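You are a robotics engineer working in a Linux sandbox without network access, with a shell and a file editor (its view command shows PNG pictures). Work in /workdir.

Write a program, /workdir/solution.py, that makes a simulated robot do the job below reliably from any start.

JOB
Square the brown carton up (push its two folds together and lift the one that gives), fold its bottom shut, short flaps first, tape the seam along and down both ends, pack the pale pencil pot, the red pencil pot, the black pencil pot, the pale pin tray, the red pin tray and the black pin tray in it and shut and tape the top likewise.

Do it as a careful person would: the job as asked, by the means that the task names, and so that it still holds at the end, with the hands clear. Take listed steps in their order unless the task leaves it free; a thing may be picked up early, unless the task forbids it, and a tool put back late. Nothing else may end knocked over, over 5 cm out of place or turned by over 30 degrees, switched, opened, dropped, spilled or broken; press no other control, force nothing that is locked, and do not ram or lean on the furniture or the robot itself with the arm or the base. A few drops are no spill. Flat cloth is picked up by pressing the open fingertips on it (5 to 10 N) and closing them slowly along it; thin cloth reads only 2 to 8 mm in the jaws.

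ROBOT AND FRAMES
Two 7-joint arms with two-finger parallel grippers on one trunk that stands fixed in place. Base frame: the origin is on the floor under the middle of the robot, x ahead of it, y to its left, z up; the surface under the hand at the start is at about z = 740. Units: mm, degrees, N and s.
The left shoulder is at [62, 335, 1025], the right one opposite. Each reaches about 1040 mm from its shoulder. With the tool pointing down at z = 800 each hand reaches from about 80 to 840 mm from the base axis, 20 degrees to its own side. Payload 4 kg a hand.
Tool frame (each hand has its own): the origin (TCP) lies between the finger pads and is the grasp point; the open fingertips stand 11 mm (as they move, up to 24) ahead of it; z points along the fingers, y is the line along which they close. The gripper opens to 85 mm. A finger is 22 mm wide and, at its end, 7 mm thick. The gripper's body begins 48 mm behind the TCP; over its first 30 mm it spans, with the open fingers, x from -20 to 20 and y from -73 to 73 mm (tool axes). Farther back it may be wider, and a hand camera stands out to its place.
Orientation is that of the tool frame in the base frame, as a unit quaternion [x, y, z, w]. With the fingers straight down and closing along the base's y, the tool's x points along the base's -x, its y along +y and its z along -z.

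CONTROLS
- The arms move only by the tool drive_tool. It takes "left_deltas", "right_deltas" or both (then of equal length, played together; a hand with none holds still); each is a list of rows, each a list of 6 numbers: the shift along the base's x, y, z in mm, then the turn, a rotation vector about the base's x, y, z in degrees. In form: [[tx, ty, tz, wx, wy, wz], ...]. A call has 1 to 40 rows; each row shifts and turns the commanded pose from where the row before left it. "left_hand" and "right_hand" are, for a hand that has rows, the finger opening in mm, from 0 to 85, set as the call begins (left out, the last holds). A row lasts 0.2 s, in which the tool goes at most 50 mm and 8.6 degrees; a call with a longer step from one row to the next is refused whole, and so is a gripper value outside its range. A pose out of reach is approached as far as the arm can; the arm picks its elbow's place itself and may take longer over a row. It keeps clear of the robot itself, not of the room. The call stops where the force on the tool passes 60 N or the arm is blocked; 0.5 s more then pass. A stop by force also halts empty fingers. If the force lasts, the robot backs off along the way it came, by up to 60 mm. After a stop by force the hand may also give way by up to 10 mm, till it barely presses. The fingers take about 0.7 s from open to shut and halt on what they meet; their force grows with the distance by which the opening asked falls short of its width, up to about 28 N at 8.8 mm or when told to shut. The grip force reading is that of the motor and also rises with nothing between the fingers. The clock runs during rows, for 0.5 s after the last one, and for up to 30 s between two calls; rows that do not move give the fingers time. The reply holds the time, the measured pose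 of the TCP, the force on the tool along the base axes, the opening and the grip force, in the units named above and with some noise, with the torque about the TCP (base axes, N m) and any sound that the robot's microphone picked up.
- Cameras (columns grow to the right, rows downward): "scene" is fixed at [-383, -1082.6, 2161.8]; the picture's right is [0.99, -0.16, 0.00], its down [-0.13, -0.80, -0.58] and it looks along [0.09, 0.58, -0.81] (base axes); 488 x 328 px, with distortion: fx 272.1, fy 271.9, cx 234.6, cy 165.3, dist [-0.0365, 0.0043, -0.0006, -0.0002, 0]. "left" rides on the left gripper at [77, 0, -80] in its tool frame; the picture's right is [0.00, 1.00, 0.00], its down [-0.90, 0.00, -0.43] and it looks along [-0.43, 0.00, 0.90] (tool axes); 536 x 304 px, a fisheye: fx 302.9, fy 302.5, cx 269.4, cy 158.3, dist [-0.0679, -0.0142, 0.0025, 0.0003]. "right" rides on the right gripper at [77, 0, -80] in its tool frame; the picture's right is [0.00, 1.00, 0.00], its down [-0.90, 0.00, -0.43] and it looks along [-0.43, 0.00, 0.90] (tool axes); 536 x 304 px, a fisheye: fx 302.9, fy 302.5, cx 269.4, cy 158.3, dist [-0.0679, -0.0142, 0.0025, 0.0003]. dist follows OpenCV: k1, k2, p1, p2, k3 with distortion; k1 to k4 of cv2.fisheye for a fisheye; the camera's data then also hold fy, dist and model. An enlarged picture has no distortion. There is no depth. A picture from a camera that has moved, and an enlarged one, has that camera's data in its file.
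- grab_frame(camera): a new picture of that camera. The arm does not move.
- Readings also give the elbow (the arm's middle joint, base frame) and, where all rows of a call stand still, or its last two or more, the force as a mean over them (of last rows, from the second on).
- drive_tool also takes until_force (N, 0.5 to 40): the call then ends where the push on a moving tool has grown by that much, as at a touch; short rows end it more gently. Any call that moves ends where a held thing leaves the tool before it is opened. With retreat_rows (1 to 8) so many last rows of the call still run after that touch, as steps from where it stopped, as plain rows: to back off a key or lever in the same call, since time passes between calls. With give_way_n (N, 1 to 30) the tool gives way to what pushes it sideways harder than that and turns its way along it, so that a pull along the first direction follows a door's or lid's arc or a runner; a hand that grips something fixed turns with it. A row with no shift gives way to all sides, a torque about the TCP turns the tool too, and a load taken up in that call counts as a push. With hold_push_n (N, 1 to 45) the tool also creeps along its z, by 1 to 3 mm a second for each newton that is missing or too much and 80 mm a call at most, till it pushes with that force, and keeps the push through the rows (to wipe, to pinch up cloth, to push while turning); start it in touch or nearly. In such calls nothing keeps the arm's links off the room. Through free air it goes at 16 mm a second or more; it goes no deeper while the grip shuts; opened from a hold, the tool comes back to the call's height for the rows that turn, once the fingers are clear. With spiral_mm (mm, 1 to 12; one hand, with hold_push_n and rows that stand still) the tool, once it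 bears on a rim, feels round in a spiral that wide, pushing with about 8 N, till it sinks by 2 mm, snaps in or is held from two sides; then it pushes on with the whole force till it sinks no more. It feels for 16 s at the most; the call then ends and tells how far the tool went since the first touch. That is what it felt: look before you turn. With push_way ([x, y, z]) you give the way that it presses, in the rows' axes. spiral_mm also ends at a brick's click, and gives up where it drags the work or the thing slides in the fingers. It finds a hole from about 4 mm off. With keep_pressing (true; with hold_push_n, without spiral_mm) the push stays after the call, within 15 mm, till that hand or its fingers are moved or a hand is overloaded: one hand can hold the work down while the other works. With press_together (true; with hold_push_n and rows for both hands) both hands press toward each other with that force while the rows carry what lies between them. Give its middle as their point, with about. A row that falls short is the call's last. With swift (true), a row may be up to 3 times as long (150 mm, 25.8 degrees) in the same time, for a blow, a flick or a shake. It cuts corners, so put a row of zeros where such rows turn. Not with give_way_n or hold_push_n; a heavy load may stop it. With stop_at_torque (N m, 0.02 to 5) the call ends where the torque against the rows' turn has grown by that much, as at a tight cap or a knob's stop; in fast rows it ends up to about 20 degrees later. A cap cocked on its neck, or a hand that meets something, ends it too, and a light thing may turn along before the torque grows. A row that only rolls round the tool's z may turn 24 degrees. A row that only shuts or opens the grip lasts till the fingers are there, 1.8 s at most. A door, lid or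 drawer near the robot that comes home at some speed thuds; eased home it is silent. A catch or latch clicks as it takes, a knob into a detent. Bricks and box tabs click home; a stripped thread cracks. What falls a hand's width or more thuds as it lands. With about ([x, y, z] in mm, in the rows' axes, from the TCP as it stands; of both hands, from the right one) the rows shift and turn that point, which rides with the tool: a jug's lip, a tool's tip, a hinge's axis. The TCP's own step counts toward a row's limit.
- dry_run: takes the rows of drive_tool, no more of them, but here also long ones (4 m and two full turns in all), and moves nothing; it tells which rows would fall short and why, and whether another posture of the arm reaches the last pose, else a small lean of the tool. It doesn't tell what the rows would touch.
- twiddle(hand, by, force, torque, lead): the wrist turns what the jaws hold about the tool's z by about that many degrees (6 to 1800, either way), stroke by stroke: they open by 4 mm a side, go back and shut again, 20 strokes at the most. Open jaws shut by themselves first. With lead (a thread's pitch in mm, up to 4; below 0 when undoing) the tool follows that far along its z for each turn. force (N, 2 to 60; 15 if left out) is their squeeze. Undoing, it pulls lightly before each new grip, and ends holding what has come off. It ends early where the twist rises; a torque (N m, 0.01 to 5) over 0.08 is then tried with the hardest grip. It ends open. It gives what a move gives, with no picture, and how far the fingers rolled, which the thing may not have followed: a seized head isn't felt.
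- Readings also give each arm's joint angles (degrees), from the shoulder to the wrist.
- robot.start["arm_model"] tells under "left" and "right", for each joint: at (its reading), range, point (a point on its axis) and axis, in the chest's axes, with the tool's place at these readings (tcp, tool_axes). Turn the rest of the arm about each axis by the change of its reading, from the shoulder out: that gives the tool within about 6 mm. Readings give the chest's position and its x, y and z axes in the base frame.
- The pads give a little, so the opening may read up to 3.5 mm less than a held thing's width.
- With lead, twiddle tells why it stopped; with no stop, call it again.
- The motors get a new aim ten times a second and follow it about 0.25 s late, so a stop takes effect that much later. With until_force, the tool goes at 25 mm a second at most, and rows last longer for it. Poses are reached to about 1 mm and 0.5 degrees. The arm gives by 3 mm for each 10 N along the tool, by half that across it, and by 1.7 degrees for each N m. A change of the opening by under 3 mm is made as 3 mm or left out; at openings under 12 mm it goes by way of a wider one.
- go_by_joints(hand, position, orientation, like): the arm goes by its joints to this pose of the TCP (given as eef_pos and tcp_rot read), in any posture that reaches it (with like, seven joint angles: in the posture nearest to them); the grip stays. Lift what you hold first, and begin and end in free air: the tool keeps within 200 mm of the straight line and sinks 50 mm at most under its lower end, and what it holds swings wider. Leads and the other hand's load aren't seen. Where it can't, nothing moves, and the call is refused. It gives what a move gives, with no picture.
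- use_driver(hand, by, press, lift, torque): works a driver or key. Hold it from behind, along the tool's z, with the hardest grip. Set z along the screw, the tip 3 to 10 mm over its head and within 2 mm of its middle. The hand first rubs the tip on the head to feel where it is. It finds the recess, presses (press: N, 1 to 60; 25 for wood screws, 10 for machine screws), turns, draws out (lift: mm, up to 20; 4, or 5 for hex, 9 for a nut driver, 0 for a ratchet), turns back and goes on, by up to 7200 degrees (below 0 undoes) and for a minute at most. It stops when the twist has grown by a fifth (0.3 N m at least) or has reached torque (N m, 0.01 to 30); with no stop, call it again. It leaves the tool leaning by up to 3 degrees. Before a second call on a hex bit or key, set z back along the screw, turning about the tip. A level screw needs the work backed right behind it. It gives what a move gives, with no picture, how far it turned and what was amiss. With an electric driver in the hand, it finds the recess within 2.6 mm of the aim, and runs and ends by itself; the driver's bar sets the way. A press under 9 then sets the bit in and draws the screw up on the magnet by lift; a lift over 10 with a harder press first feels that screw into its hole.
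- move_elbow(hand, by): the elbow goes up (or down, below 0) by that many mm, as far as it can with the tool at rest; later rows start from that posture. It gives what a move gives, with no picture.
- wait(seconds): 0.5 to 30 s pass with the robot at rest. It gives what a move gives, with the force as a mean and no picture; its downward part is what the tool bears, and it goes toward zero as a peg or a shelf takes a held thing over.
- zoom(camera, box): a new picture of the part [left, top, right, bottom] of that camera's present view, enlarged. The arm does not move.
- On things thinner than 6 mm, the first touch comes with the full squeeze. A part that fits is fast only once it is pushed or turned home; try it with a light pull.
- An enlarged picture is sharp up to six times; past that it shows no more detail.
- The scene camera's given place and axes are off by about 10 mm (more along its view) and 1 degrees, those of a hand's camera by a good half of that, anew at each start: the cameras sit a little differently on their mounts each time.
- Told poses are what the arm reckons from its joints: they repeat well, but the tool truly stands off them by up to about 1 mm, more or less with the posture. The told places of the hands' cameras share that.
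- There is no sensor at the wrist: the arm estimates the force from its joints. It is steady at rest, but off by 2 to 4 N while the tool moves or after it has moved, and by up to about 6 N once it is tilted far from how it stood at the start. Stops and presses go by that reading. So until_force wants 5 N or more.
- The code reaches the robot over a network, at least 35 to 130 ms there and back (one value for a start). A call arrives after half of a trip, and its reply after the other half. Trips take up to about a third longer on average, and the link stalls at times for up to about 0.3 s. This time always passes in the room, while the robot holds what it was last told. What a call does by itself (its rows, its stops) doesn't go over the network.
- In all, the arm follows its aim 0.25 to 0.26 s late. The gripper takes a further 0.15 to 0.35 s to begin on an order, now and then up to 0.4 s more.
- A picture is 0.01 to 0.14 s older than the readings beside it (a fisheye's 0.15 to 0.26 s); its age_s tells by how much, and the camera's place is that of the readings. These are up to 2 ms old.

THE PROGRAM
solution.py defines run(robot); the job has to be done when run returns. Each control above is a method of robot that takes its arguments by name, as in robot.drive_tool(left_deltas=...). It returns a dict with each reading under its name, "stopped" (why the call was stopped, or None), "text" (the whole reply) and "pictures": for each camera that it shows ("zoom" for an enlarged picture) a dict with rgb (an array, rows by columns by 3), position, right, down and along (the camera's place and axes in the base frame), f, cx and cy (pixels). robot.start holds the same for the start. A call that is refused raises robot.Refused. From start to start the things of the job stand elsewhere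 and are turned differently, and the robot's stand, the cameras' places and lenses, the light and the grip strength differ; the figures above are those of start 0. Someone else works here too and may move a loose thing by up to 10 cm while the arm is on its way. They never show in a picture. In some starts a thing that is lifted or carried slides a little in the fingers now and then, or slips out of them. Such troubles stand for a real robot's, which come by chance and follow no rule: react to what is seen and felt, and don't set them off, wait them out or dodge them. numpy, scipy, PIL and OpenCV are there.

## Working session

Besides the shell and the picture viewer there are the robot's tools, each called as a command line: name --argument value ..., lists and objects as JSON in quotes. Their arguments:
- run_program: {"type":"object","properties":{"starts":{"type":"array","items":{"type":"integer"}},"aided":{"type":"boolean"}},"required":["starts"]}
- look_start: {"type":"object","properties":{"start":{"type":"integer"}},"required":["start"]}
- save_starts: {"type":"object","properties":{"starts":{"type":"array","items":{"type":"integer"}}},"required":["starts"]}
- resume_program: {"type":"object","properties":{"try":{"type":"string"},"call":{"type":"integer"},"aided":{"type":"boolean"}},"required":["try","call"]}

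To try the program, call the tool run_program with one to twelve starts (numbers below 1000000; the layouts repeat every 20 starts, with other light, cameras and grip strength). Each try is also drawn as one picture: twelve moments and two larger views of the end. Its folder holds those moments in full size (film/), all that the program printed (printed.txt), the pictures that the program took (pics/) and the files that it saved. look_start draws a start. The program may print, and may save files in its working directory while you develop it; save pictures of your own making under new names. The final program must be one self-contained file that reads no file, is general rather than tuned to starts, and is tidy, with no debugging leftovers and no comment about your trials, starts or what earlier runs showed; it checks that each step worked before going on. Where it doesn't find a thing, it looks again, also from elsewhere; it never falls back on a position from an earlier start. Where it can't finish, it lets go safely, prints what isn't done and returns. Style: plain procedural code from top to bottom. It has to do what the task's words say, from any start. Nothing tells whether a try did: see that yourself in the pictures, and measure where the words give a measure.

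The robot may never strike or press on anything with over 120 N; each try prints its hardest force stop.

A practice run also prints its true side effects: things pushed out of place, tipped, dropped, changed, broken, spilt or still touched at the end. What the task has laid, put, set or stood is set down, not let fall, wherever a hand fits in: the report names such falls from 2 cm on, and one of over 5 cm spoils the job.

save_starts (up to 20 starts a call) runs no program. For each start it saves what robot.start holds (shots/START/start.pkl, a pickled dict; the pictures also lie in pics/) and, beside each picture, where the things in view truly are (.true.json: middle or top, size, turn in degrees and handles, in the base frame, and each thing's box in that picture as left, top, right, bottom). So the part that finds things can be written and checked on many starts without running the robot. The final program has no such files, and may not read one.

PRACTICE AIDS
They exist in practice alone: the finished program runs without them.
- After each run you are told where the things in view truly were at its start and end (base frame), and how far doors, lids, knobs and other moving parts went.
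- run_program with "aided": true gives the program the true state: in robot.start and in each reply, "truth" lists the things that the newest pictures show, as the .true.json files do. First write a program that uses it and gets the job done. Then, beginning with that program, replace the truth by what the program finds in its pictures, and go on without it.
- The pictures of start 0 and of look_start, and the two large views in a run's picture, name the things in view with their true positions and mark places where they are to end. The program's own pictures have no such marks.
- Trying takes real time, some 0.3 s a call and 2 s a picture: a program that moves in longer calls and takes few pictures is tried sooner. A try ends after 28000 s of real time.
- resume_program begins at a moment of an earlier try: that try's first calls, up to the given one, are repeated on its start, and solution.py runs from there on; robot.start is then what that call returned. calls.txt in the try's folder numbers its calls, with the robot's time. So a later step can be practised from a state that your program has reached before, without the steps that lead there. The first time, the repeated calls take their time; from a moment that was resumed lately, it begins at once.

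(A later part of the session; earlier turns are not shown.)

```bash
cd /workdir; sed -n 381,730p s/e_job.py; cat s/dev.py; cat w/tr.sh w/fin.py w/mk.py
```

```text
def with_flaps(name, *angles):
    return np.r_[now.places[name][:4], angles, now.places[name][8:]]


def fold_flaps(name):
    """Fold the short flaps in and hold them, then fold the long flaps over them."""
    top, u, v = top_of(name)
    angles = dict(zip(('left', 'right', 'near', 'far'), now.places[name][4:8]))

    def leaning(angle, camera_side):
        return tool_axes(-UP * cos(angle) + u * sin(angle), camera_side)

    def short(hand, angle, stand_off=0, lean=-22):
        point, normal = flap_face(top + 26 * v, SIDE[hand] * u, True, angle,
                                  np.interp(angle, [55, 90], [64, 42 if hand == 'left' else 66]))
        point = point + normal * (1.5 + stand_off)
        if hand == 'left':
            return touching(point, normal, leaning(35, -u))
        return touching(point, normal, leaning(lean, v), 85, 1)

    def long(hand, angle, press=0):
        """A push on its face would shove the light carton along, so a long flap is taken down by its edge."""
        out = SIDE[hand] * v
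        point, _ = flap_face(top + (-68 if hand == 'left' else 45) * u, out, False, angle,
                             FLAP - np.interp(angle, [10, 35, 70], [7, 2.5, 0]))
        point = point + (1.5 * abs(sin(angle)) - press) * UP + np.interp(angle, [0, 60, 90], [2, 3, 18]) * out
        return touching(point, UP, leaning(35, v)) if hand == 'left' else touching(point, UP, leaning(0, v), 85)

    def fold_long(hand, start):
        over = shifted(long(hand, start), 28 * UP)
        move({hand: [raised(hand, now.aim[hand], over[0][2]), over]}, step=25)
        move({hand: [long(hand, start)]}, step=5, give=12)
        stopped = move({hand: [long(hand, angle) for angle in np.linspace(start, 90, 18)] + [long(hand, 90, 8)]},
                       step=8, rest=3, give=15, touch=35)
        report('fold', None, 0, [])
        if not stopped and force_on(hand)[2] < 6 or pose_of(hand)[0][2] > long(hand, 90)[0][2] + 6:
            raise Failed('a long flap has not come down')
    begin = min(angles['left'], angles['right'], 0)
    travel({hand: [shifted(short(hand, begin, 22), 70 * UP), short(hand, 95, lean=0), long(hand, 0), long(hand, 90)]
            for hand in HANDS}, 85)
    check_still(name, HANDS)
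    set_fingers('left', 0)
    now.outcomes = [(name, with_flaps(name, *state)) for state in (
        (48, 48, angles['near'], angles['far']), (88, 88, 50, angles['far']), (88, 88, 50, 50))]
    if max(angles['near'], angles['far']) < 30:
        descend({hand: [short(hand, begin, 22)] for hand in HANDS})
        move({hand: [short(hand, angle) for angle in np.linspace(begin - 5, 95, 16)] + [short(hand, 95, lean=0)]
              for hand in HANDS}, step=8, swing=4, give=12)
    fold_long('left', angles['near'])
    fold_long('right', angles['far'])
    move({hand: [shifted(now.aim[hand], 90 * UP)] for hand in HANDS}, step=12)
    look_for(now.outcomes[::-1])
    if now.places[name][4:6].min() < 65 or now.places[name][6:8].min() < 25:
        raise Failed('the flaps have sprung open')


def spread_long_flaps():
    """Bend both long flaps outward, so that a hand gets down between them."""
    name = 'upright carton'
    top, u, v = top_of(name)

    def inside(hand, angle):
        point, normal = flap_face(top, SIDE[hand] * v, False, angle, 66)
        return touching(point - 1.5 * normal, -normal, tool_axes(-UP * cos(30) - SIDE[hand] * u * sin(30), -v))
    travel({hand: [shifted(inside(hand, 22), 70 * UP), inside(hand, -42)] for hand in HANDS}, 0)
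    check_still(name, HANDS)
    move({hand: [inside(hand, 22)] for hand in HANDS}, step=15)
    move({hand: [inside(hand, angle) for angle in np.linspace(15, -42, 12)] for hand in HANDS}, step=8, rest=2, give=12)
    move({hand: [inside(hand, -25), inside(hand, 0), shifted(inside(hand, 0), 60 * UP)] for hand in HANDS}, step=12)
    look_for([(name, with_flaps(name, 0, 0, -16, -16))])


# ---------------------------------------------------------------- taping

def tape_is_on(name):
    """Whether the tape shows all along the seam and well down both ends."""
    look_for([(name, with_flaps(name, 90, 90, 90, 90))], (300, -30, 350))
    top, u, v = top_of(name)
    seam = np.any([tape_shows(shot, top + 2 * UP + between(-102 * u, 102 * u, 30), v) for shot in now.shots], axis=0)
    ends = taped_ends(name, now.places[name], now.shots)
    report('tape', np.array([seam.mean(), *ends]), 0, [])
    return seam.mean() > 0.9 and ends.min() > 0.75


def lay_tape(name):
    """One strip: up the right end, along the seam and down the left end, where it is torn off."""
    top, u, v = top_of(name)

    def on_wall(*where):
        return roller_on_wall(top, u, now.grip, *where)

    def on_top(*where):
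        return roller_on_top(top, u, now.grip, *where)

    def roll(*poses, step=5):
        now.heard = ''
        move({'right': poses}, step=step, swing=4, rest=2, give=20)
        report('roll', None, now.heard.count('rip'), [])
        if gap_of('right') > 28:
            raise Failed('the tape gun has twisted in the fingers')

    def press(pose_at, normal):
        """Set the roller down with the force that lays tape. Returns the stand-off at which it has it."""
        free, stand_off = force_on('right'), 0
        for count in range(6):
            roll(pose_at(stand_off), step=3)
            missing = 8 - (force_on('right') - free) @ normal
            if abs(missing) < 1.5 + 0.3 * count:
                return stand_off
            stand_off -= np.clip(missing, -5, 5) * (1 if missing > 6 else 0.6)
        raise Failed('the roller does not find the carton')

    if apart(now.places['tape gun'], now.gun_parking) > 30:
        slide_gun(handy_place())
    grip_gun(50)
    carry_gun(taping_path(name, now.places[name])[:2])
    command('move_elbow', hand='right', by=80)
    check_grip()
    straddle, steady = steadying_poses(name, now.places[name])
    travel({'left': [shifted(straddle, 90 * UP), straddle, shifted(straddle, 40 * UP), shifted(steady, 40 * UP), steady]}, 80)
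    check_still(name, ['left'])
    now.outcomes = [(name, with_flaps(name, 90, 90, 90, 90))]
    move({'left': [shifted(straddle, -17 * UP)]}, step=7, give=25)

    move({'right': [on_wall(1, -LEG, 0, 20)]}, step=25)
    roll(on_wall(1, -LEG, 0, 7))
    stand_off = press(lambda s: on_wall(1, -LEG, 8, s), u)
    roll(on_wall(1, -6, 8, stand_off))
    roll(on_top(110, 120, 0, 6), on_top(104, 118, 0, 6), step=3)
    stand_off = press(lambda s: on_top(104, 118, 8, s), UP)
    roll(on_top(0, 118, 8, stand_off))

    move({'left': [shifted(straddle, 40 * UP)]}, {'left': 85}, step=10)
    move({'left': [shifted(steady, 40 * UP), shifted(steady, 8 * UP)]}, {'left': 0}, step=20, give=25)
    move({'left': [shifted(steady, -17 * UP)]}, step=4, give=25)
    roll(*[on_top(0, pitch, 2, stand_off) for pitch in np.linspace(118, 40, 12)], step=45)
    command('move_elbow', hand='right', by=200)
    check_grip()
    roll(on_top(0, 40, 8, stand_off), on_top(-101, 38, 8, stand_off))
    command('move_elbow', hand='right', by=200)
    roll(on_wall(-1, 8, 0, 2), on_wall(-1, 0, 0, 2), step=3)
    stand_off = press(lambda s: on_wall(-1, -8, 8, s - 6), -u)
    roll(on_wall(-1, -LEG, 8, stand_off - 6))
    roll(on_wall(-1, -LEG, 0, 10), on_wall(-1, -LEG, 0, 95), step=8)

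    move({'left': [shifted(steady, 40 * UP)]}, step=10, give=25)
    move({'left': [shifted(steady, 200 * UP + [0, 150, 0])]}, give=np.inf)
    move({'right': [on_wall(-1, 50, 0, 70)]}, step=25)
    carry_gun([on_top(170, 100, 0, 35)])
    put_gun_down(now.gun_parking)


def tape_seam(name):
    if not (now.outcomes and tape_is_on(name)):
        lay_tape(name)
        if not tape_is_on(name):
            raise Failed('the tape does not cover the seam and both ends')
    if apart(now.places['tape gun'], now.gun_parking) > 30:
        bring_gun(now.gun_parking)


# ---------------------------------------------------------------- packing

def lower(hand, put):
    """Lower a pot or tray to its pose, feeling round for a way where it catches. Returns whether it stands."""
    for count, nudge in enumerate([(0, 0), (0, 0), (-6, 0), (6, 0), (0, -6), (0, 6), *product((-9, 9), (-6, 6))]):
        goal = shifted(put, put[1] @ [*nudge, 0])
        move({hand: [shifted(goal, UP * (now.aim[hand][0][2] - goal[0][2]))]}, step=5, give=10)
        move({hand: [shifted(goal, -4 * UP)]}, step=5, rest=1, touch=6, give=10)
        report('put', None, pose_of(hand)[0][2] - put[0][2], [])
        if pose_of(hand)[0][2] < put[0][2] + (26 if count else 8):
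            return True
        move({hand: [shifted(now.aim[hand], 8 * UP)]}, step=5, give=10)
    return False


def shift_item(name):
    """Take a pot or tray by one of its walls and set it down in the carton, or on its way there."""
    choice = []

    def path():
        return item_path(name, *choice[1:])

    def approach():
        choice[:] = packing_choice(name)
        stand_by(other(choice[0]))
        return {choice[0]: path()}
    come_near(name, approach, 24, height=1020)
    hand, _, goal = choice
    move({hand: [shifted(path()[1], 52 * UP)]}, step=20, rest=1)
    if not glance(name, [hand], 8):
        raise Failed(f'the {name} is no longer under the hand')
    if move({hand: path()[1:2]}, step=5, rest=1, touch=8):
        if name in now.fallen:
            now.places[name] = np.r_[now.places[name], UPSIDE_DOWN]
            return
        raise Failed('something is in the way of the fingers')
    take(name, hand, (2, 9))
    move({hand: path()[2:-1]}, step=30, rest=1)
    expected = now.places[carton()]
    if goal is None and glance(carton(), [hand], 16):
        now.places[carton()] = expected
    above, put = path()[-2:]
    move({hand: [above]})
    if not lower(hand, put):
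        raise Failed(f'the {name} does not go down into its place')
    now.held, now.places = None, others(name) | ({} if goal is None else {name: goal})
    set_fingers(hand, 15)
    move({hand: [shifted(now.aim[hand], 25 * UP)]}, step=8)
    move({hand: [above]}, step=25)


def tip_item(name):
    """Give a pot or tray that has fallen over a quarter turn toward standing open side up."""
    hand, goal, leans, flip = tipping_choice(name)
    stand_by(other(hand))
    come_near(name, lambda: {hand: tipping_path(name, goal, leans, flip)}, 72, height=1020)
    path = tipping_path(name, goal, leans, flip)
    descend({hand: path[1:2]})
    take(name, hand, (27, 56))
    move({hand: path[2:-1]}, step=25, swing=6)
    move({hand: [shifted(path[-1], -4 * UP)]}, step=5, rest=1, touch=6, give=10)
    now.held, place = None, tipped(goal, leans)
    set_fingers(hand, 72)
    move({hand: path[-2:-1]}, step=15)
    opening = turn(UP, place[2]) @ spin(place[3:]) @ UP
    if leans[0] != leans[1]:
        place = place[:3] if opening[2] > 0.5 else np.r_[place[:2], np.degrees(np.arctan2(*opening[1::-1])), ON_SIDE]
    now.places[name] = place
    look_at(name)


def pack(name):
    for _ in range(9):
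        if len(now.places[name]) > 3:
            tip_item(name)
        else:
            shift_item(name)
        if name not in now.places:
            return
    raise Failed(f'the {name} does not get into the carton')


# ---------------------------------------------------------------- the job

def let_go():
    """Let go of what is held, which then has to be looked for."""
    now.lost, now.held, now.lost_at = now.held, None, pose_of(now.holder)[0]
    set_fingers(now.holder, round(gap_of(now.holder) + 20))


def put_back():
    """Lower what is held, by feel, where it was taken from."""
    hand, name = now.holder, now.held
    position, rotation = now.taken_at if name in ITEMS else (now.taken_at[0], now.aim[hand][1])
    move({hand: [raised(hand, (position, rotation), 1090)]}, step=25, give=np.inf)
    if name in ITEMS:
        move({hand: [(position + 50 * UP, rotation)]}, step=25, give=np.inf)
    move({hand: [(position - 12 * UP, rotation)]}, step=5, touch=7, give=20)
    let_go()


def withdraw():
    """After a mishap: give way to whatever presses, set down what is held, and take the hands up and aside."""
    if now.held == 'tape gun' and now.aim['right'][0][2] < GUN_HEIGHT + 10:
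        let_go()
    for hand in HANDS:
        push = force_on(hand) * [1, 1, 0]
        if np.linalg.norm(push) > 7:
            move({hand: [shifted(now.aim[hand], 20 * unit(push))]}, step=8, give=np.inf)
    for hand in HANDS:
        move({hand: [shifted(now.aim[hand], 40 * UP)]}, step=10, give=np.inf)
        move({hand: [raised(hand, now.aim[hand], 1090)]}, step=25, rest=1, give=np.inf)
        now.aim[hand] = pose_of(hand)
    if now.held:
        stand_by(other(now.holder))
    if now.held == 'tape gun' and now.grip:
        with suppress(Failed):
            put_gun_down(now.gun_parking)
    if now.held:
        put_back()
    for hand in sorted(HANDS, key=lambda hand: SIDE[hand] * now.aim[hand][0][1] > 0):
        stand_by(hand)


def look_again():
    """Find the carton as it was, or as the step that went wrong may have left it, and what has been lost."""
    look_for([(carton(), now.places[carton()])] + now.outcomes)
    if now.lost:
        now.fallen.add(now.lost)
        place = now.places[now.lost]
        now.places[now.lost] = np.r_[(place[:2] + now.lost_at[:2]) / 2, place[2]]
        look_at(now.lost)
        now.lost = None
    recover_gun()


def attempt(what, step):
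    """Do a step, over again where it goes wrong. Returns whether it is done."""
    now.outcomes = []
    for count in range(5):
        try:
            if count:
                withdraw()
                look_again()
            step()
            return True
        except (Failed, now.robot.Refused) as trouble:
            print(f'Trouble while trying to {what}: {trouble}')
    return False


def begin(robot):
    now.robot, now.last, now.held, now.lost, now.heard = robot, robot.start, None, None, ''
    now.aim = {hand: pose_of(hand) for hand in HANDS}
    now.mount = {hand: np.zeros(6) for hand in HANDS}
    now.table_colour, now.fallen = {}, set()
    read_arms(robot.start)


STEPS = [('find the things', survey),
         ('make room for the carton', park_gun),
         ('square the carton up', square_up),
         ('stand it bottom up', stand_bottom_up),
         ('fold its bottom shut', lambda: fold_flaps('inverted carton')),
         ('tape its bottom', lambda: tape_seam('inverted carton')),
         ('stand it upright', stand_upright),
         ('open its top', spread_long_flaps),
         *[(f'pack the {name}', lambda name=name: pack(name)) for name in ITEMS],
         ('fold its top shut', lambda: fold_flaps('upright carton')),
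         ('tape its top', lambda: tape_seam('upright carton')),
         ('put the tape gun back', lambda: bring_gun(now.gun_home))]


def run(robot):
    begin(robot)
    for done, (what, step) in enumerate(STEPS):
        if not attempt(what, step):
            print('Not done:', '; '.join(what for what, _ in STEPS[done:]))
            break
    with suppress(Failed, robot.Refused):
        withdraw()


import pickle, base64, traceback, time as _time, zlib
np.set_printoptions(precision=1, suppress=True, linewidth=200)
def log(s): open('log.txt', 'a').write(s + '\n')
def truths():
    return {t['name'].replace('brown carton ', '').replace('brown carton', 'carton'): t for t in getattr(now, 'truth', [])}
def report(name, place, sure, shots, solids=None):
    T = truths(); s = ''
    if name in ITEMS or name == 'tape gun':
        t = T.get('red tape gun' if name == 'tape gun' else name)
        if t: per = 90 if 'pot' in name else 360 if 'gun' in name else 180; s = 'err %s' % np.r_[place[:2] - t['centre'][:2], (place[2] - t['yaw'] + per / 2) % per - per / 2]
    elif name in SQUARED:
        ws = [np.array(T[w]['centre']) for w in ('left wall', 'right wall') if w in T]
        if len(ws) == 2: s = 'err %s' % (carton_frame(name, place)[0] - (ws[0] + ws[1]) / 2)
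        s += ' ' + ' '.join(f"{n.replace(' flap','').replace('bottom','B').replace('top','T').replace(' wall','W').replace(' ','')[0]}{n.split()[1][0]}={v['now']:.0f}" for n, v in sorted(T.items(), key=lambda e: e[0].split()[1:2]) if 'now' in v and n not in ('back wall', 'right wall'))
    elif name == 'grip' and 'red tape gun' in T:
        t = T['red tape gun']; p, R = pose_of('right'); g = now.grip[0] + place[:3], spin(place[3:]) @ now.grip[1]; Rg = R @ g[1].T; pg = p - Rg @ g[0]
        s = 'true centre %s handle %s' % (Rg.T @ (t['centre'] - pg), Rg.T @ (t['handles'][0] - pg) - [-93.4, -17, 0])
    elif place is None: s = 'F %s %s' % (force_on('left'), force_on('right'))
    log('  %.0f %s %s %.2f %s' % (now.last['time'], name, '' if place is None else place.round().astype(int) if len(place) > 6 else place, sure, s))
    if shots:
        now.count += 1; ims = []
        for shot in shots:
            im = np.ascontiguousarray(shot.picture['rgb'][:, :, ::-1]); so = solids or shape(name, place)
            w, n = outline(so, shot)
            for q in project(shot, w @ np.vstack(so)): cv2.circle(im, tuple(q.round().astype(int).tolist()), 0, (0, 255, 255), -1)
            ims.append(im)
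        cv2.imwrite('v%03d_%s.png' % (now.count, name.replace(' ', '_')), np.hstack(ims))
        pickle.dump((name, place, [(s.hand, s.picture, s.hands) for s in shots], now.mount, now.table_colour, now.truth), open('v%03d.pkl' % now.count, 'wb'))
def shoot(hand):
    r = now.robot.grab_frame(camera=hand)
    if now.truth_time != now.last['time']: now.truth, now.truth_time = [], now.last['time']
    now.truth = now.truth + r.get('truth', [])
    hands = {h: (pose_of(h), gap_of(h)) for h in HANDS}
    shot = read_picture(hand, r['pictures'][hand], hands)
    return shot
KEEP = ('fallen', 'mount', 'table_colour', 'places', 'table_edges', 'gun_home', 'gun_parking', 'held', 'holder', 'taken_at', 'grip', 'load', 'packing_place', 'lie')
def run(robot):
    begin(robot); now.scene = SNAP and robot.grab_frame(camera="scene")["pictures"]["scene"]; now.count = 0; now.truth = []; now.truth_time = -1
    if STATE: now.__dict__.update(pickle.loads(zlib.decompress(base64.b64decode(STATE))))
    exec(PATCH)
    for i, (what, step) in list(enumerate(STEPS))[FIRST:LAST]:
        t0 = _time.process_time(); log('%d %s t %.1f' % (i, what, now.last['time']))
        try:
            if not attempt(what, step): _print('GAVE UP at', i, what); return
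        except Exception:
            mishap(_sys.exc_info()[1], True); return
        open('state%02d.txt' % (i + 1), 'w').write('%s\n%s' % (now.last['time'], base64.b64encode(zlib.compress(pickle.dumps({k: getattr(now, k) for k in KEEP if hasattr(now, k)}))).decode()))
    if LAST > 17: withdraw(); _print('DONE', now.last['time'])
import sys as _sys
class Enough(Exception): pass
def mishap(trouble, last=False):
    tb = traceback.extract_tb(_sys.exc_info()[2]); now.mishaps = getattr(now, 'mishaps', 0) + 1
    s = ' '.join(['%.0f' % now.last['time'], '>'.join('%s:%d' % (f.name, f.lineno) for f in tb[1:] if f.name not in ('attempt', '<lambda>')), str(trouble)[:110], *[l[:150] for l in now.last['text'].split('\n') if 'reach' in l or 'heard' in l]])
    _print(s); log('!! ' + s)
    if now.mishaps >= MISHAPS and not last: raise Enough()
_print = print
def print(*a): mishap(_sys.exc_info()[1])
JOINTS = True
_command = command
def command(control, **arguments):
    try: stopped = _command(control, **arguments)
    except now.robot.Refused as e:
        open('trace.txt', 'a').write('%.1f REFUSED %s %s %s\n' % (now.last['time'], arguments.get('hand'), np.round(arguments.get('like', 0)), str(e)[:60])); raise
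    f = _sys._getframe(1)
    while f.f_code.co_name in ('move', 'set_fingers', 'roll', 'command', 'travel', 'descend', 'press', 'change_posture', '<genexpr>'): f = f.f_back
    T = {t['name'].replace('brown carton ', '').replace('brown carton', 'carton'): t for t in now.last.get('truth', [])}
    s = '%.1f %s:%d' % (now.last['time'], f.f_code.co_name, f.f_lineno - f.f_code.co_firstlineno)
    for h in HANDS:
        if h + '_deltas' in arguments or arguments.get('hand') == h or stopped: s += ' %s%s F%s g%.0f' % (h[0].upper(), pose_of(h)[0].round().astype(int), force_on(h).round().astype(int), gap_of(h)) + (' J%s E%s' % (np.round(now.last[h + '_joint angles']).astype(int), np.round(now.last[h + '_elbow']).astype(int)) if JOINTS else '')
    s += ' |' + ' '.join(f"{n.split()[0][0]}{n.split()[1][0]}={v['now']:.0f}" for n, v in sorted(T.items(), key=lambda e: e[0].split()[1:2]) if 'now' in v and n not in ('back wall', 'right wall'))
    for n in ('carton', now.held and now.held.replace('tape gun', 'red tape gun')):
        if n in T: s += ' %s y%.0f t%.0f' % (np.round(T[n]['centre']).astype(int), T[n]['yaw'], T[n]['tilt'])
    s += ''.join(' ' + l for l in now.last['text'].split('\n') if l.startswith('heard')) + (' STOP ' + stopped[:60] if stopped else '')
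    open('trace.txt', 'a').write(' '.join(s.split()) + '\n')
    if f.f_code.co_name in SNAP:
        X = next((np.r_[p[:2], 860] for n, p in now.places.items() if 'carton' in n)); p = now.scene
        d = X - p['position']; x, y, z = d @ p['right'], d @ p['down'], d @ p['along']; u, v = p['cx'] + p['f'] * x / z, p['cy'] + p['f'] * y / z; h = 260 * p['f'] / np.linalg.norm(d)
        r = now.robot.zoom(camera='scene', box=[int(u - h), int(v - h), int(u + h), int(v + h)])
        cv2.imwrite('z%06.1f.png' % now.last['time'], r['pictures']['zoom']['rgb'][:, :, ::-1])
    return stopped
#!/bin/bash
# tr.sh from to [j|f|jf]
f=$(ls -d /workdir/runs/* | tail -1); [ -n "$RUN" ] && f=$(ls -d /workdir/runs/$RUN)
awk -v a=${1:-0} -v b=${2:-99999} '$1>=a && $1<=b' $f/trace.txt | { [[ $3 == *j* ]] && cat || sed 's/ J\[[^]]*\] E\[[^]]*\]//g'; } | { [[ $3 == *f* ]] && cat || sed -E 's/[a-z][bt]=[-0-9]+ ?//g'; } | sed 's/\[ /[/g' | cut -c1-260
import re
src=''.join(open(f'/workdir/s/{f}.py').read() for f in ('a_head','b_move','c_see','d_plan','e_job'))
src=re.sub(r'^ *report\(.*\n','',src,flags=re.M)
compile(src,'s','exec'); open('/workdir/solution.py','w').write(src); print(len(src.splitlines()),'lines')
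import sys,glob,re,os
# [SNAP=fn,fn] mk.py LAST            : from the start up to step LAST
# mk.py LAST RUN FIRST  : resume from the state that RUN saved before step FIRST
src=''.join(open(f'/workdir/s/{f}.py').read() for f in ('a_head','b_move','c_see','d_plan','e_job','dev'))
last=int(sys.argv[1]); state='';first=0
if len(sys.argv)>2:
    d=glob.glob(f'/workdir/runs/{sys.argv[2]}*')[0]; first=int(sys.argv[3]); t,state=open(f'{d}/state{first:02d}.txt').read().split('\n')
    print(d,'time',t); L=open(d+'/calls.txt').read().splitlines()
    print('\n'.join(l[:110] for l in L if re.search(r'\b%s\b'%re.escape(t),l[:40])))
snap=[s for s in os.environ.get('SNAP','').split(',') if s]
open('/workdir/solution.py','w').write(src+f'\nSTATE={state!r}\nFIRST={os.environ.get("FIRST",first)}\nLAST={last}\nSNAP={snap!r}\nMISHAPS={os.environ.get("MISHAPS",4)}\nPATCH={os.environ.get("PATCH","")!r}\n')
compile(open('/workdir/solution.py').read(),'s','exec')
```

```bash
cd /workdir; grep -v '^  .* \(carry\|roll\|put\|height\) ' runs/078_start22/log.txt | tail -32 | cut -c1-220; RUN=078_start22 w/tr.sh 875 916 jf
```

```text
  940 upright carton [ 394 -380  -91   -1   -4   -1   -2  -14   90   90   90   90] 0.79 err [1.8 0.5 0. ] rb=90 rt=55 lt=55 bt=1 ft=-16 lw=88
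  940 upright carton [ 394 -380  -91   -1   48   48    3  -14   90   90   90   90] 0.98 err [1.5 0.5 0. ] rb=90 rt=55 lt=55 bt=1 ft=-16 lw=88
  940 upright carton [ 394 -380  -91   -1   88   88   86  -14   90   90   90   90] 0.99 err [1.6 0.6 0. ] rb=90 rt=55 lt=55 bt=1 ft=-16 lw=88
  940 upright carton [ 394 -380  -91   -1   88   88   86   86   90   90   90   90] 0.99 err [1.6 0.5 0. ] rb=90 rt=55 lt=55 bt=1 ft=-16 lw=88
  940 upright carton [ 394 -380  -91   -1   88   88   86  -14   90   90   90   90] 0.99 err [1.6 0.6 0. ] rb=90 rt=55 lt=55 bt=1 ft=-16 lw=88
  946 upright carton [ 394 -380  -91   -2   88   88   88  -15   90   90   90   90] 0.95 err [1.7 0.  0. ] lb=90 rb=90 rt=55 lt=55 ft=-16 bt=1 lw=88
  959 fold  0.00 F [ 1.1 -3.3  4.7] [ 1.  -0.1 -0.8]
!! 959 fold_flaps:1571>fold_long:1559 a long flap has not come down
  990 upright carton [ 394 -380  -91   -1   88   88   87  -14   90   90   90   90] 0.98 err [1.4 0.6 0. ] lb=90 lt=55 rt=55 bt=1 ft=-16 lw=88
  990 upright carton [ 394 -380  -91   -1   48   48   87  -14   90   90   90   90] 0.98 err [1.4 0.6 0. ] lb=90 lt=55 rt=55 bt=1 ft=-16 lw=88
  990 upright carton [ 394 -380  -91   -1   88   88   86  -14   90   90   90   90] 0.97 err [1.6 0.6 0. ] lb=90 lt=55 rt=55 bt=1 ft=-16 lw=88
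  990 upright carton [ 394 -380  -91   -1   88   88   86   86   90   90   90   90] 0.97 err [1.3 0.5 0. ] lb=90 lt=55 rt=55 bt=1 ft=-16 lw=88
  990 upright carton [ 394 -380  -91   -1   48   48   87  -14   90   90   90   90] 0.98 err [1.4 0.6 0. ] lb=90 lt=55 rt=55 bt=1 ft=-16 lw=88
  998 upright carton [ 394 -380  -91   -2   48   48   87  -15   90   90   90   90] 0.96 err [1.4 0.5 0. ] lb=90 rb=90 rt=55 lt=55 ft=-16 bt=1 lw=88
  1012 fold  0.00 F [ 1.8 -1.8  5. ] [ 0.5 -0.3  0.1]
!! 1012 fold_flaps:1571>fold_long:1559 a long flap has not come down
  1042 upright carton [ 394 -380  -91   -1   48   48   87  -14   90   90   90   90] 0.99 err [ 1.6 -0.1  0. ] lb=90 lt=55 rt=55 bt=1 ft=-16 lw=88
  1042 upright carton [ 394 -380  -91   -1   48   48   87  -14   90   90   90   90] 0.99 err [ 1.6 -0.1  0. ] lb=90 lt=55 rt=55 bt=1 ft=-16 lw=88
  1042 upright carton [ 394 -380  -91   -1   88   88   86  -14   90   90   90   90] 0.98 err [ 1.6 -0.1  0. ] lb=90 lt=55 rt=55 bt=1 ft=-16 lw=88
  1042 upright carton [ 394 -380  -91   -1   88   88   86   85   90   90   90   90] 0.95 err [ 1.9 -0.1  0. ] lb=90 lt=55 rt=55 bt=1 ft=-16 lw=88
  1042 upright carton [ 394 -380  -91   -1   48   48   87  -14   90   90   90   90] 0.99 err [ 1.6 -0.1  0. ] lb=90 lt=55 rt=55 bt=1 ft=-16 lw=88
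  1050 upright carton [ 394 -380  -91   -2   48   49   88  -15   90   90   90   90] 0.95 err [ 1.5 -0.2  0. ] lb=90 rb=90 rt=55 lt=55 ft=-16 bt=1 lw=88
  1064 fold  0.00 F [ 1.3 -2.6  4.1] [1.  0.2 0.4]
!! 1064 fold_flaps:1571>fold_long:1559 a long flap has not come down
  1095 upright carton [ 395 -380  -91   -1   48   48   89  -13   90   90   90   90] 0.98 err [2.3 0.1 0. ] rb=90 rt=55 lt=55 bt=1 ft=-16 lw=88
  1095 upright carton [ 395 -380  -91   -1   48   48   89  -13   90   90   90   90] 0.98 err [2.3 0.1 0. ] rb=90 rt=55 lt=55 bt=1 ft=-16 lw=88
  1095 upright carton [ 395 -380  -91   -1   88   88   86  -13   90   90   90   90] 0.98 err [2.3 0.1 0. ] rb=90 rt=55 lt=55 bt=1 ft=-16 lw=88
  1095 upright carton [ 395 -380  -91   -1   88   88   86   85   90   90   90   90] 0.96 err [2.3 0.  0. ] rb=90 rt=55 lt=55 bt=1 ft=-16 lw=88
  1095 upright carton [ 395 -380  -91   -1   48   48   89  -13   90   90   90   90] 0.98 err [2.3 0.1 0. ] rb=90 rt=55 lt=55 bt=1 ft=-16 lw=88
  1104 upright carton [ 394 -380  -91   -2   48   48   89  -15   90   90   90   90] 0.97 err [ 1.6 -0.3  0. ] lb=90 rb=90 rt=55 lt=55 ft=-16 bt=1 lw=88
  1117 fold  0.00 F [-0.2 -3.   5.4] [ 1.2  0.3 -1.2]
!! 1117 fold_flaps:1571>fold_long:1559 a long flap has not come down
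876.1 shift_item:31 R[376 -422 784] F[2 0 0] g15 J[-33 33 -23 127 31 25 -15] E[248 -459 1379] |rb=90 bb=90 fb=90 lb=90 rt=-0 bt=-17 [474 -379 790] y-91 t90
877.5 shift_item:32 R[376 -421 809] F[2 2 -1] g15 J[-36 30 -26 126 27 29 -12] E[224 -456 1391] |rb=90 bb=90 fb=90 lb=90 rt=-0 bt=-17 [474 -379 790] y-91 t90
879.6 shift_item:33 R[375 -421 989] F[1 0 -1] g15 J[-49 9 -37 110 6 63 8] E[97 -382 1441] |rb=90 bb=90 rt=-0 bt=-17 ft=-16 lt=0 [474 -379 790] y-91 t90
880.7 fold_flaps:34 L[340 700 1099] F[-1 0 0] g15 J[-37 21 25 72 -9 89 61] E[180 428 1416] R[375 -420 1090] F[0 1 -1] g15 J[-50 4 -36 95 2 81 13] E[70 -353 1445] |rt=-0 bt=-17 ft=-16 lt=0 lw=88 [474 -379 790] y-91 t90
886.5 fold_flaps:34 L[421 -222 988] F[-1 0 1] g85 J[44 34 -3 80 -33 44 -116] E[233 168 1372] R[419 -480 995] F[1 -1 -1] g85 J[-60 27 -35 91 -5 76 28] E[147 -494 1403] |rb=90 rt=-0 lt=0 ft=-16 bt=-17 lw=88 [474 -379 790] y-91 t90
890.2 fold_flaps:37 L[421 -222 988] F[-1 0 1] g0 J[44 34 -3 80 -33 44 -116] E[233 168 1372] |rb=90 rt=-0 lt=0 ft=-16 bt=-17 lw=88 [474 -379 790] y-91 t90
894.0 fold_flaps:41 L[421 -222 918] F[0 0 0] g0 J[42 39 -6 86 -36 35 -109] E[261 155 1351] R[420 -480 924] F[1 0 -1] g85 J[-59 32 -34 98 -3 65 29] E[166 -522 1384] |rb=90 lb=90 rt=-0 lt=0 ft=-16 bt=-17 lw=88 [474 -379 790] y-91 t90
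901.1 fold_flaps:42 L[420 -298 859] F[-1 -2 2] g0 J[48 50 -5 75 -36 32 -112] E[278 91 1294] R[420 -380 842] F[1 1 4] g86 J[-22 27 -18 118 13 37 -6] E[233 -404 1401] |fb=90 lb=90 bb=90 lt=94 ft=-16 rt=94 lw=88 [474 -379 790] y-91 t90
905.2 fold_long:2 L[299 -297 965] F[-2 -1 1] g0 J[51 36 -18 85 -9 30 -55] E[219 145 1368] |fb=90 bb=90 lb=90 ft=-16 lt=94 rt=94 bt=-17 [474 -379 790] y-91 t90
906.9 fold_long:3 L[298 -298 937] F[-2 -1 3] g0 J[50 38 -19 87 -10 26 -54] E[228 136 1358] |fb=90 bb=90 lb=90 ft=-16 lt=94 rt=94 bt=-17 [474 -379 790] y-91 t90
914.5 fold_long:4 L[376 -298 855] F[0 0 2] g0 J[42 50 -22 82 -10 22 -44] E[300 118 1298] |fb=90 lb=90 lt=94 ft=-16 rt=94 bt=1 lw=88 [474 -379 790] y-91 t90
916.0 withdraw:9 L[377 -298 896] F[-1 0 0] g0 J[43 46 -21 80 -10 27 -46] E[285 128 1318] |fb=90 bb=90 lt=94 ft=-16 rt=94 bt=1 lw=88 [474 -379 790] y-91 t90
```

```bash
cd /workdir; RUN=078_start38 w/tr.sh 915 950 jf; echo; grep -n "^14\|^15" runs/078_start2[356]/log.txt; ls runs/078_start22 | head -100 | tr '\n' ' '
```

```text
918.3 go_by_joints:3 L[424 -220 1090] F[0 1 0] g85 J[28 34 -32 67 -5 55 -140] E[265 226 1377] |rb=90 lt=0 rt=-0 bt=-18 ft=-14 lw=89 [478 -378 790] y-91 t90
920.4 fold_flaps:34 L[424 -221 988] F[-1 0 1] g85 J[28 38 -31 80 -6 39 -135] E[289 216 1359] R[422 -478 997] F[2 0 0] g85 J[-61 27 -37 91 -4 77 27] E[146 -498 1401] |rb=90 lt=0 rt=-0 ft=-14 bt=-18 lw=89 [478 -378 790] y-91 t90
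923.9 fold_flaps:37 L[423 -221 988] F[-1 0 1] g0 J[28 38 -31 80 -6 39 -135] E[289 216 1359] |rb=90 lt=0 rt=-0 ft=-14 bt=-18 lw=89 [478 -378 790] y-91 t90
927.7 fold_flaps:41 L[423 -220 917] F[0 0 1] g0 J[27 43 -32 86 -4 29 -133] E[317 205 1334] R[422 -478 927] F[1 0 1] g85 J[-60 33 -37 98 -1 66 27] E[165 -527 1381] |rb=90 lb=90 rt=-0 lt=0 ft=-14 bt=-18 lw=89 [478 -378 790] y-91 t90
934.9 fold_flaps:42 L[422 -297 859] F[-1 -2 4] g0 J[38 53 -26 75 -4 27 -136] E[329 131 1280] R[423 -379 843] F[1 0 5] g86 J[-23 27 -20 118 15 37 -8] E[232 -408 1401] |fb=90 lb=90 bb=90 lt=94 ft=-14 rt=93 lw=89 [478 -379 790] y-91 t90
938.8 fold_long:2 L[301 -297 964] F[0 1 -1] g0 J[37 42 -44 84 25 31 -81] E[286 169 1341] |fb=90 bb=90 rb=90 ft=-14 rt=93 lt=92 bt=-18 [477 -377 790] y-91 t90
940.6 fold_long:3 L[302 -297 936] F[0 -1 4] g0 J[38 44 -42 86 26 27 -82] E[291 160 1333] |fb=90 bb=90 rb=90 ft=-14 rt=93 lt=92 bt=-18 [477 -377 790] y-91 t90
947.9 fold_long:4 L[379 -297 856] F[-2 0 3] g0 J[33 55 -41 81 28 24 -74] E[351 150 1269] |fb=90 lb=90 lt=93 ft=-14 rt=93 bt=-18 lw=89 [477 -377 790] y-91 t90
949.5 withdraw:9 L[379 -297 895] F[-1 1 0] g0 J[32 52 -44 79 28 29 -74] E[345 162 1285] |fb=90 bb=90 lt=93 ft=-14 rt=93 bt=-18 lw=89 [477 -377 790] y-91 t90

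runs/078_start23/log.txt:142:14 fold its top shut t 1029.2
runs/078_start23/log.txt:150:15 tape its top t 1093.5
runs/078_start25/log.txt:157:14 fold its top shut t 1056.0
runs/078_start25/log.txt:165:15 tape its top t 1112.1
runs/078_start26/log.txt:133:14 fold its top shut t 930.1
runs/078_start26/log.txt:141:15 tape its top t 991.7
calls.txt film film.png log.txt pics printed.txt solution.py state01.txt state02.txt state03.txt state04.txt state05.txt state06.txt state07.txt state08.txt state09.txt state10.txt state11.txt state12.txt state13.txt state14.txt trace.txt v001.pkl v001_tape_gun.png v002.pkl v002_tape_gun.png v003.pkl v003_tape_gun.png v004.pkl v004_flat_carton.png v005.pkl v005_flat_carton.png v006.pkl v006_lying_carton.png v007.pkl v007_flat_carton.png v008.pkl v008_lying_carton.png v009.pkl v009_inverted_carton.png v010.pkl v010_lying_carton.png v011.pkl v011_inverted_carton.png v012.pkl v012_inverted_carton.png v013.pkl v013_inverted_carton.png v014.pkl v014_inverted_carton.png v015.pkl v015_tape_gun.png v016.pkl v016_tape_gun.png v017.pkl v017_grip.png v018.pkl v018_inverted_carton.png v019.pkl v019_grip.png v020.pkl v020_grip.png v021.pkl v021_tape_gun.png v022.pkl v022_inverted_carton.png v023.pkl v023_inverted_carton.png v024.pkl v024_lying_carton.png v025.pkl v025_upright_carton.png v026.pkl v026_lying_carton.png v027.pkl v027_inverted_carton.png v028.pkl v028_lying_carton.png v029.pkl v029_lying_carton.png v030.pkl v030_upright_carton.png v031.pkl v031_lying_carton.png v032.pkl v032_inverted_carton.png v033.pkl v033_upright_carton.png v034.pkl v034_upright_carton.png v035.pkl v035_pale_pencil_pot.png v036.pkl v036_pale_pencil_pot.png v037.pkl v037_upright_carton.png v038.pkl v038_red_pencil_pot.png v039.pkl v039_red_pencil_pot.png 
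```

```bash
cd /workdir; for s in 22 38 23 25 26 27 28; do echo == $s; grep -B1 -A2 "^14" runs/078_start$s/log.txt | cut -c1-200; grep -A2 "^8 " runs/078_start$s/log.txt | head -1;  grep -B1 "^8 " runs/078_start$s/log.txt | head -1; done
```

```text
== 22
  874 put  -1.50 F [0.8 1.3 0.9] [1.3 0.6 0. ]
14 fold its top shut t 879.6
  886 upright carton [ 394 -380  -91   -1    3    1  -10  -15   90   90   90   90] 0.96 err [1.6 0.  0. ] rb=90 rt=-0 lt=0 ft=-16 bt=-17 lw=88
  914 fold  0.00 F [ 0.1 -0.4  1.9] [ 1.1 -1.   4.5]
8 pack the pale pencil pot t 593.9
  594 upright carton [ 394 -380  -91   -1    2    1  -10  -13   90   90   90   90] 0.98 err [2.4 0.4 0. ] rb=90 rt=-0 lt=0 bt=-17 ft=-16 lw=88
== 38
  902 put  -0.70 F [0.3 0.3 0.2] [ 0.5 -0.1  7.1]
14 fold its top shut t 907.9
  920 upright carton [ 397 -379  -90   -1    2    5   -9  -14   90   90   90   90] 0.97 err [ 1.3 -1.   0. ] rb=90 lt=0 rt=-0 ft=-14 bt=-18 lw=89
  948 fold  0.00 F [-1.9 -0.2  2.7] [2.7 0.2 3.7]
8 pack the pale pencil pot t 579.4
  579 upright carton [ 397 -378  -90   -1    0    2   -9  -12   90   90   90   90] 0.96 err [1.2 0.5 0. ] rb=90 rt=-0 lt=0 bt=-18 ft=-14 lw=89
== 23
  1023 put  -1.60 F [ 0.3 -1.2 -0.8] [ 1.2 -0.5  1. ]
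14 fold its top shut t 1029.2
  1041 upright carton [ 448 -321  -80   -1    2    0  -18  -15   90   90   90   90] 0.95 err [-0.4 -1.   0. ] rb=90 rt=-0 lt=0 ft=-15 bt=-18 lw=89
  1070 fold  0.00 F [ 1.7 -0.6  6.3] [ 2.9 -1.8  3.6]
8 pack the pale pencil pot t 578.2
  578 upright carton [ 448 -320  -80   -1    1    2  -17  -13   90   90   90   90] 0.96 err [-0.4 -0.1  0. ] rt=-0 lt=0 bt=-18 ft=-15 lw=89
== 25
  1050 put  3.00 F [ 0.3 -2.  -1.4] [-1.4 -1.8 -0.8]
14 fold its top shut t 1056.0
  1065 upright carton [ 429 -236  -70   -1    2    0  -18  -14   90   90   90   90] 0.94 err [1.  0.7 0. ] rb=90 rt=0 lt=0 ft=-15 bt=-18 lw=89
  1093 fold  0.00 F [1.4 0.6 9. ] [ 1.2 -2.6  4.1]
8 pack the pale pencil pot t 571.8
  572 upright carton [ 428 -236  -70   -1    2    2  -17  -13   90   90   90   90] 0.98 err [0.5 1.3 0. ] lt=0 rt=0 bt=-18 ft=-15 lw=89
== 26
  924 put  -1.40 F [-0.3  0.8  0.4] [-0.3 -1.2  3.3]
14 fold its top shut t 930.1
  941 upright carton [ 467 -283  -71   -1    2    0  -16  -18   90   90   90   90] 0.94 err [0.3 0.8 0. ] rb=90 rt=-0 lt=0 ft=-19 bt=-13 lw=89
  969 fold  0.00 F [-1.3  0.5  9. ] [ 4.2 -4.9  5.8]
8 pack the pale pencil pot t 553.5
  554 upright carton [ 467 -282  -71   -1    1    1  -13  -18   90   90   90   90] 0.98 err [0.  1.5 0. ] lb=90 lt=0 rt=-0 bt=-13 ft=-19 lw=89
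== 27
  972 put  -0.60 F [-1.  -0.2  0.1] [ 0.9 -0.8  2.7]
14 fold its top shut t 977.6
  992 upright carton [ 456 -280  -71   -1    1    0  -16  -16   90   90   90   90] 0.95 err [-0.4 -0.8  0. ] rb=90 rt=0 lt=0 ft=-16 bt=-16 lw=89
  1021 fold  0.00 F [1.4 2.4 8.6] [ 2.8 -2.9  4.4]
8 pack the pale pencil pot t 590.1
  590 upright carton [ 456 -281  -71   -1    0    1  -15  -15   90   90   90   90] 0.93 err [-0.6 -0.6  0. ] lt=0 rt=0 bt=-16 ft=-16 lw=89
== 28
  1179 put  -1.40 F [-0.3  1.6  0. ] [ 0.  -1.8  2. ]
14 fold its top shut t 1184.8
  1194 upright carton [ 465 -338  -81   -1    3    1  -13  -15   90   90   90   90] 0.91 err [0.4 1.6 0. ] rb=90 rt=1 lt=0 ft=-16 bt=-17 lw=89
  1223 fold  0.00 F [3.3 2.3 8. ] [ 1.1 -2.8  4.3]
8 pack the pale pencil pot t 920.1
  920 upright carton [ 465 -338  -81    0    1    3  -16  -18   90   90   90   90] 0.99 err [0.4 1.7 0. ] lb=90 lt=0 rt=1 bt=-17 ft=-16 lw=89
```

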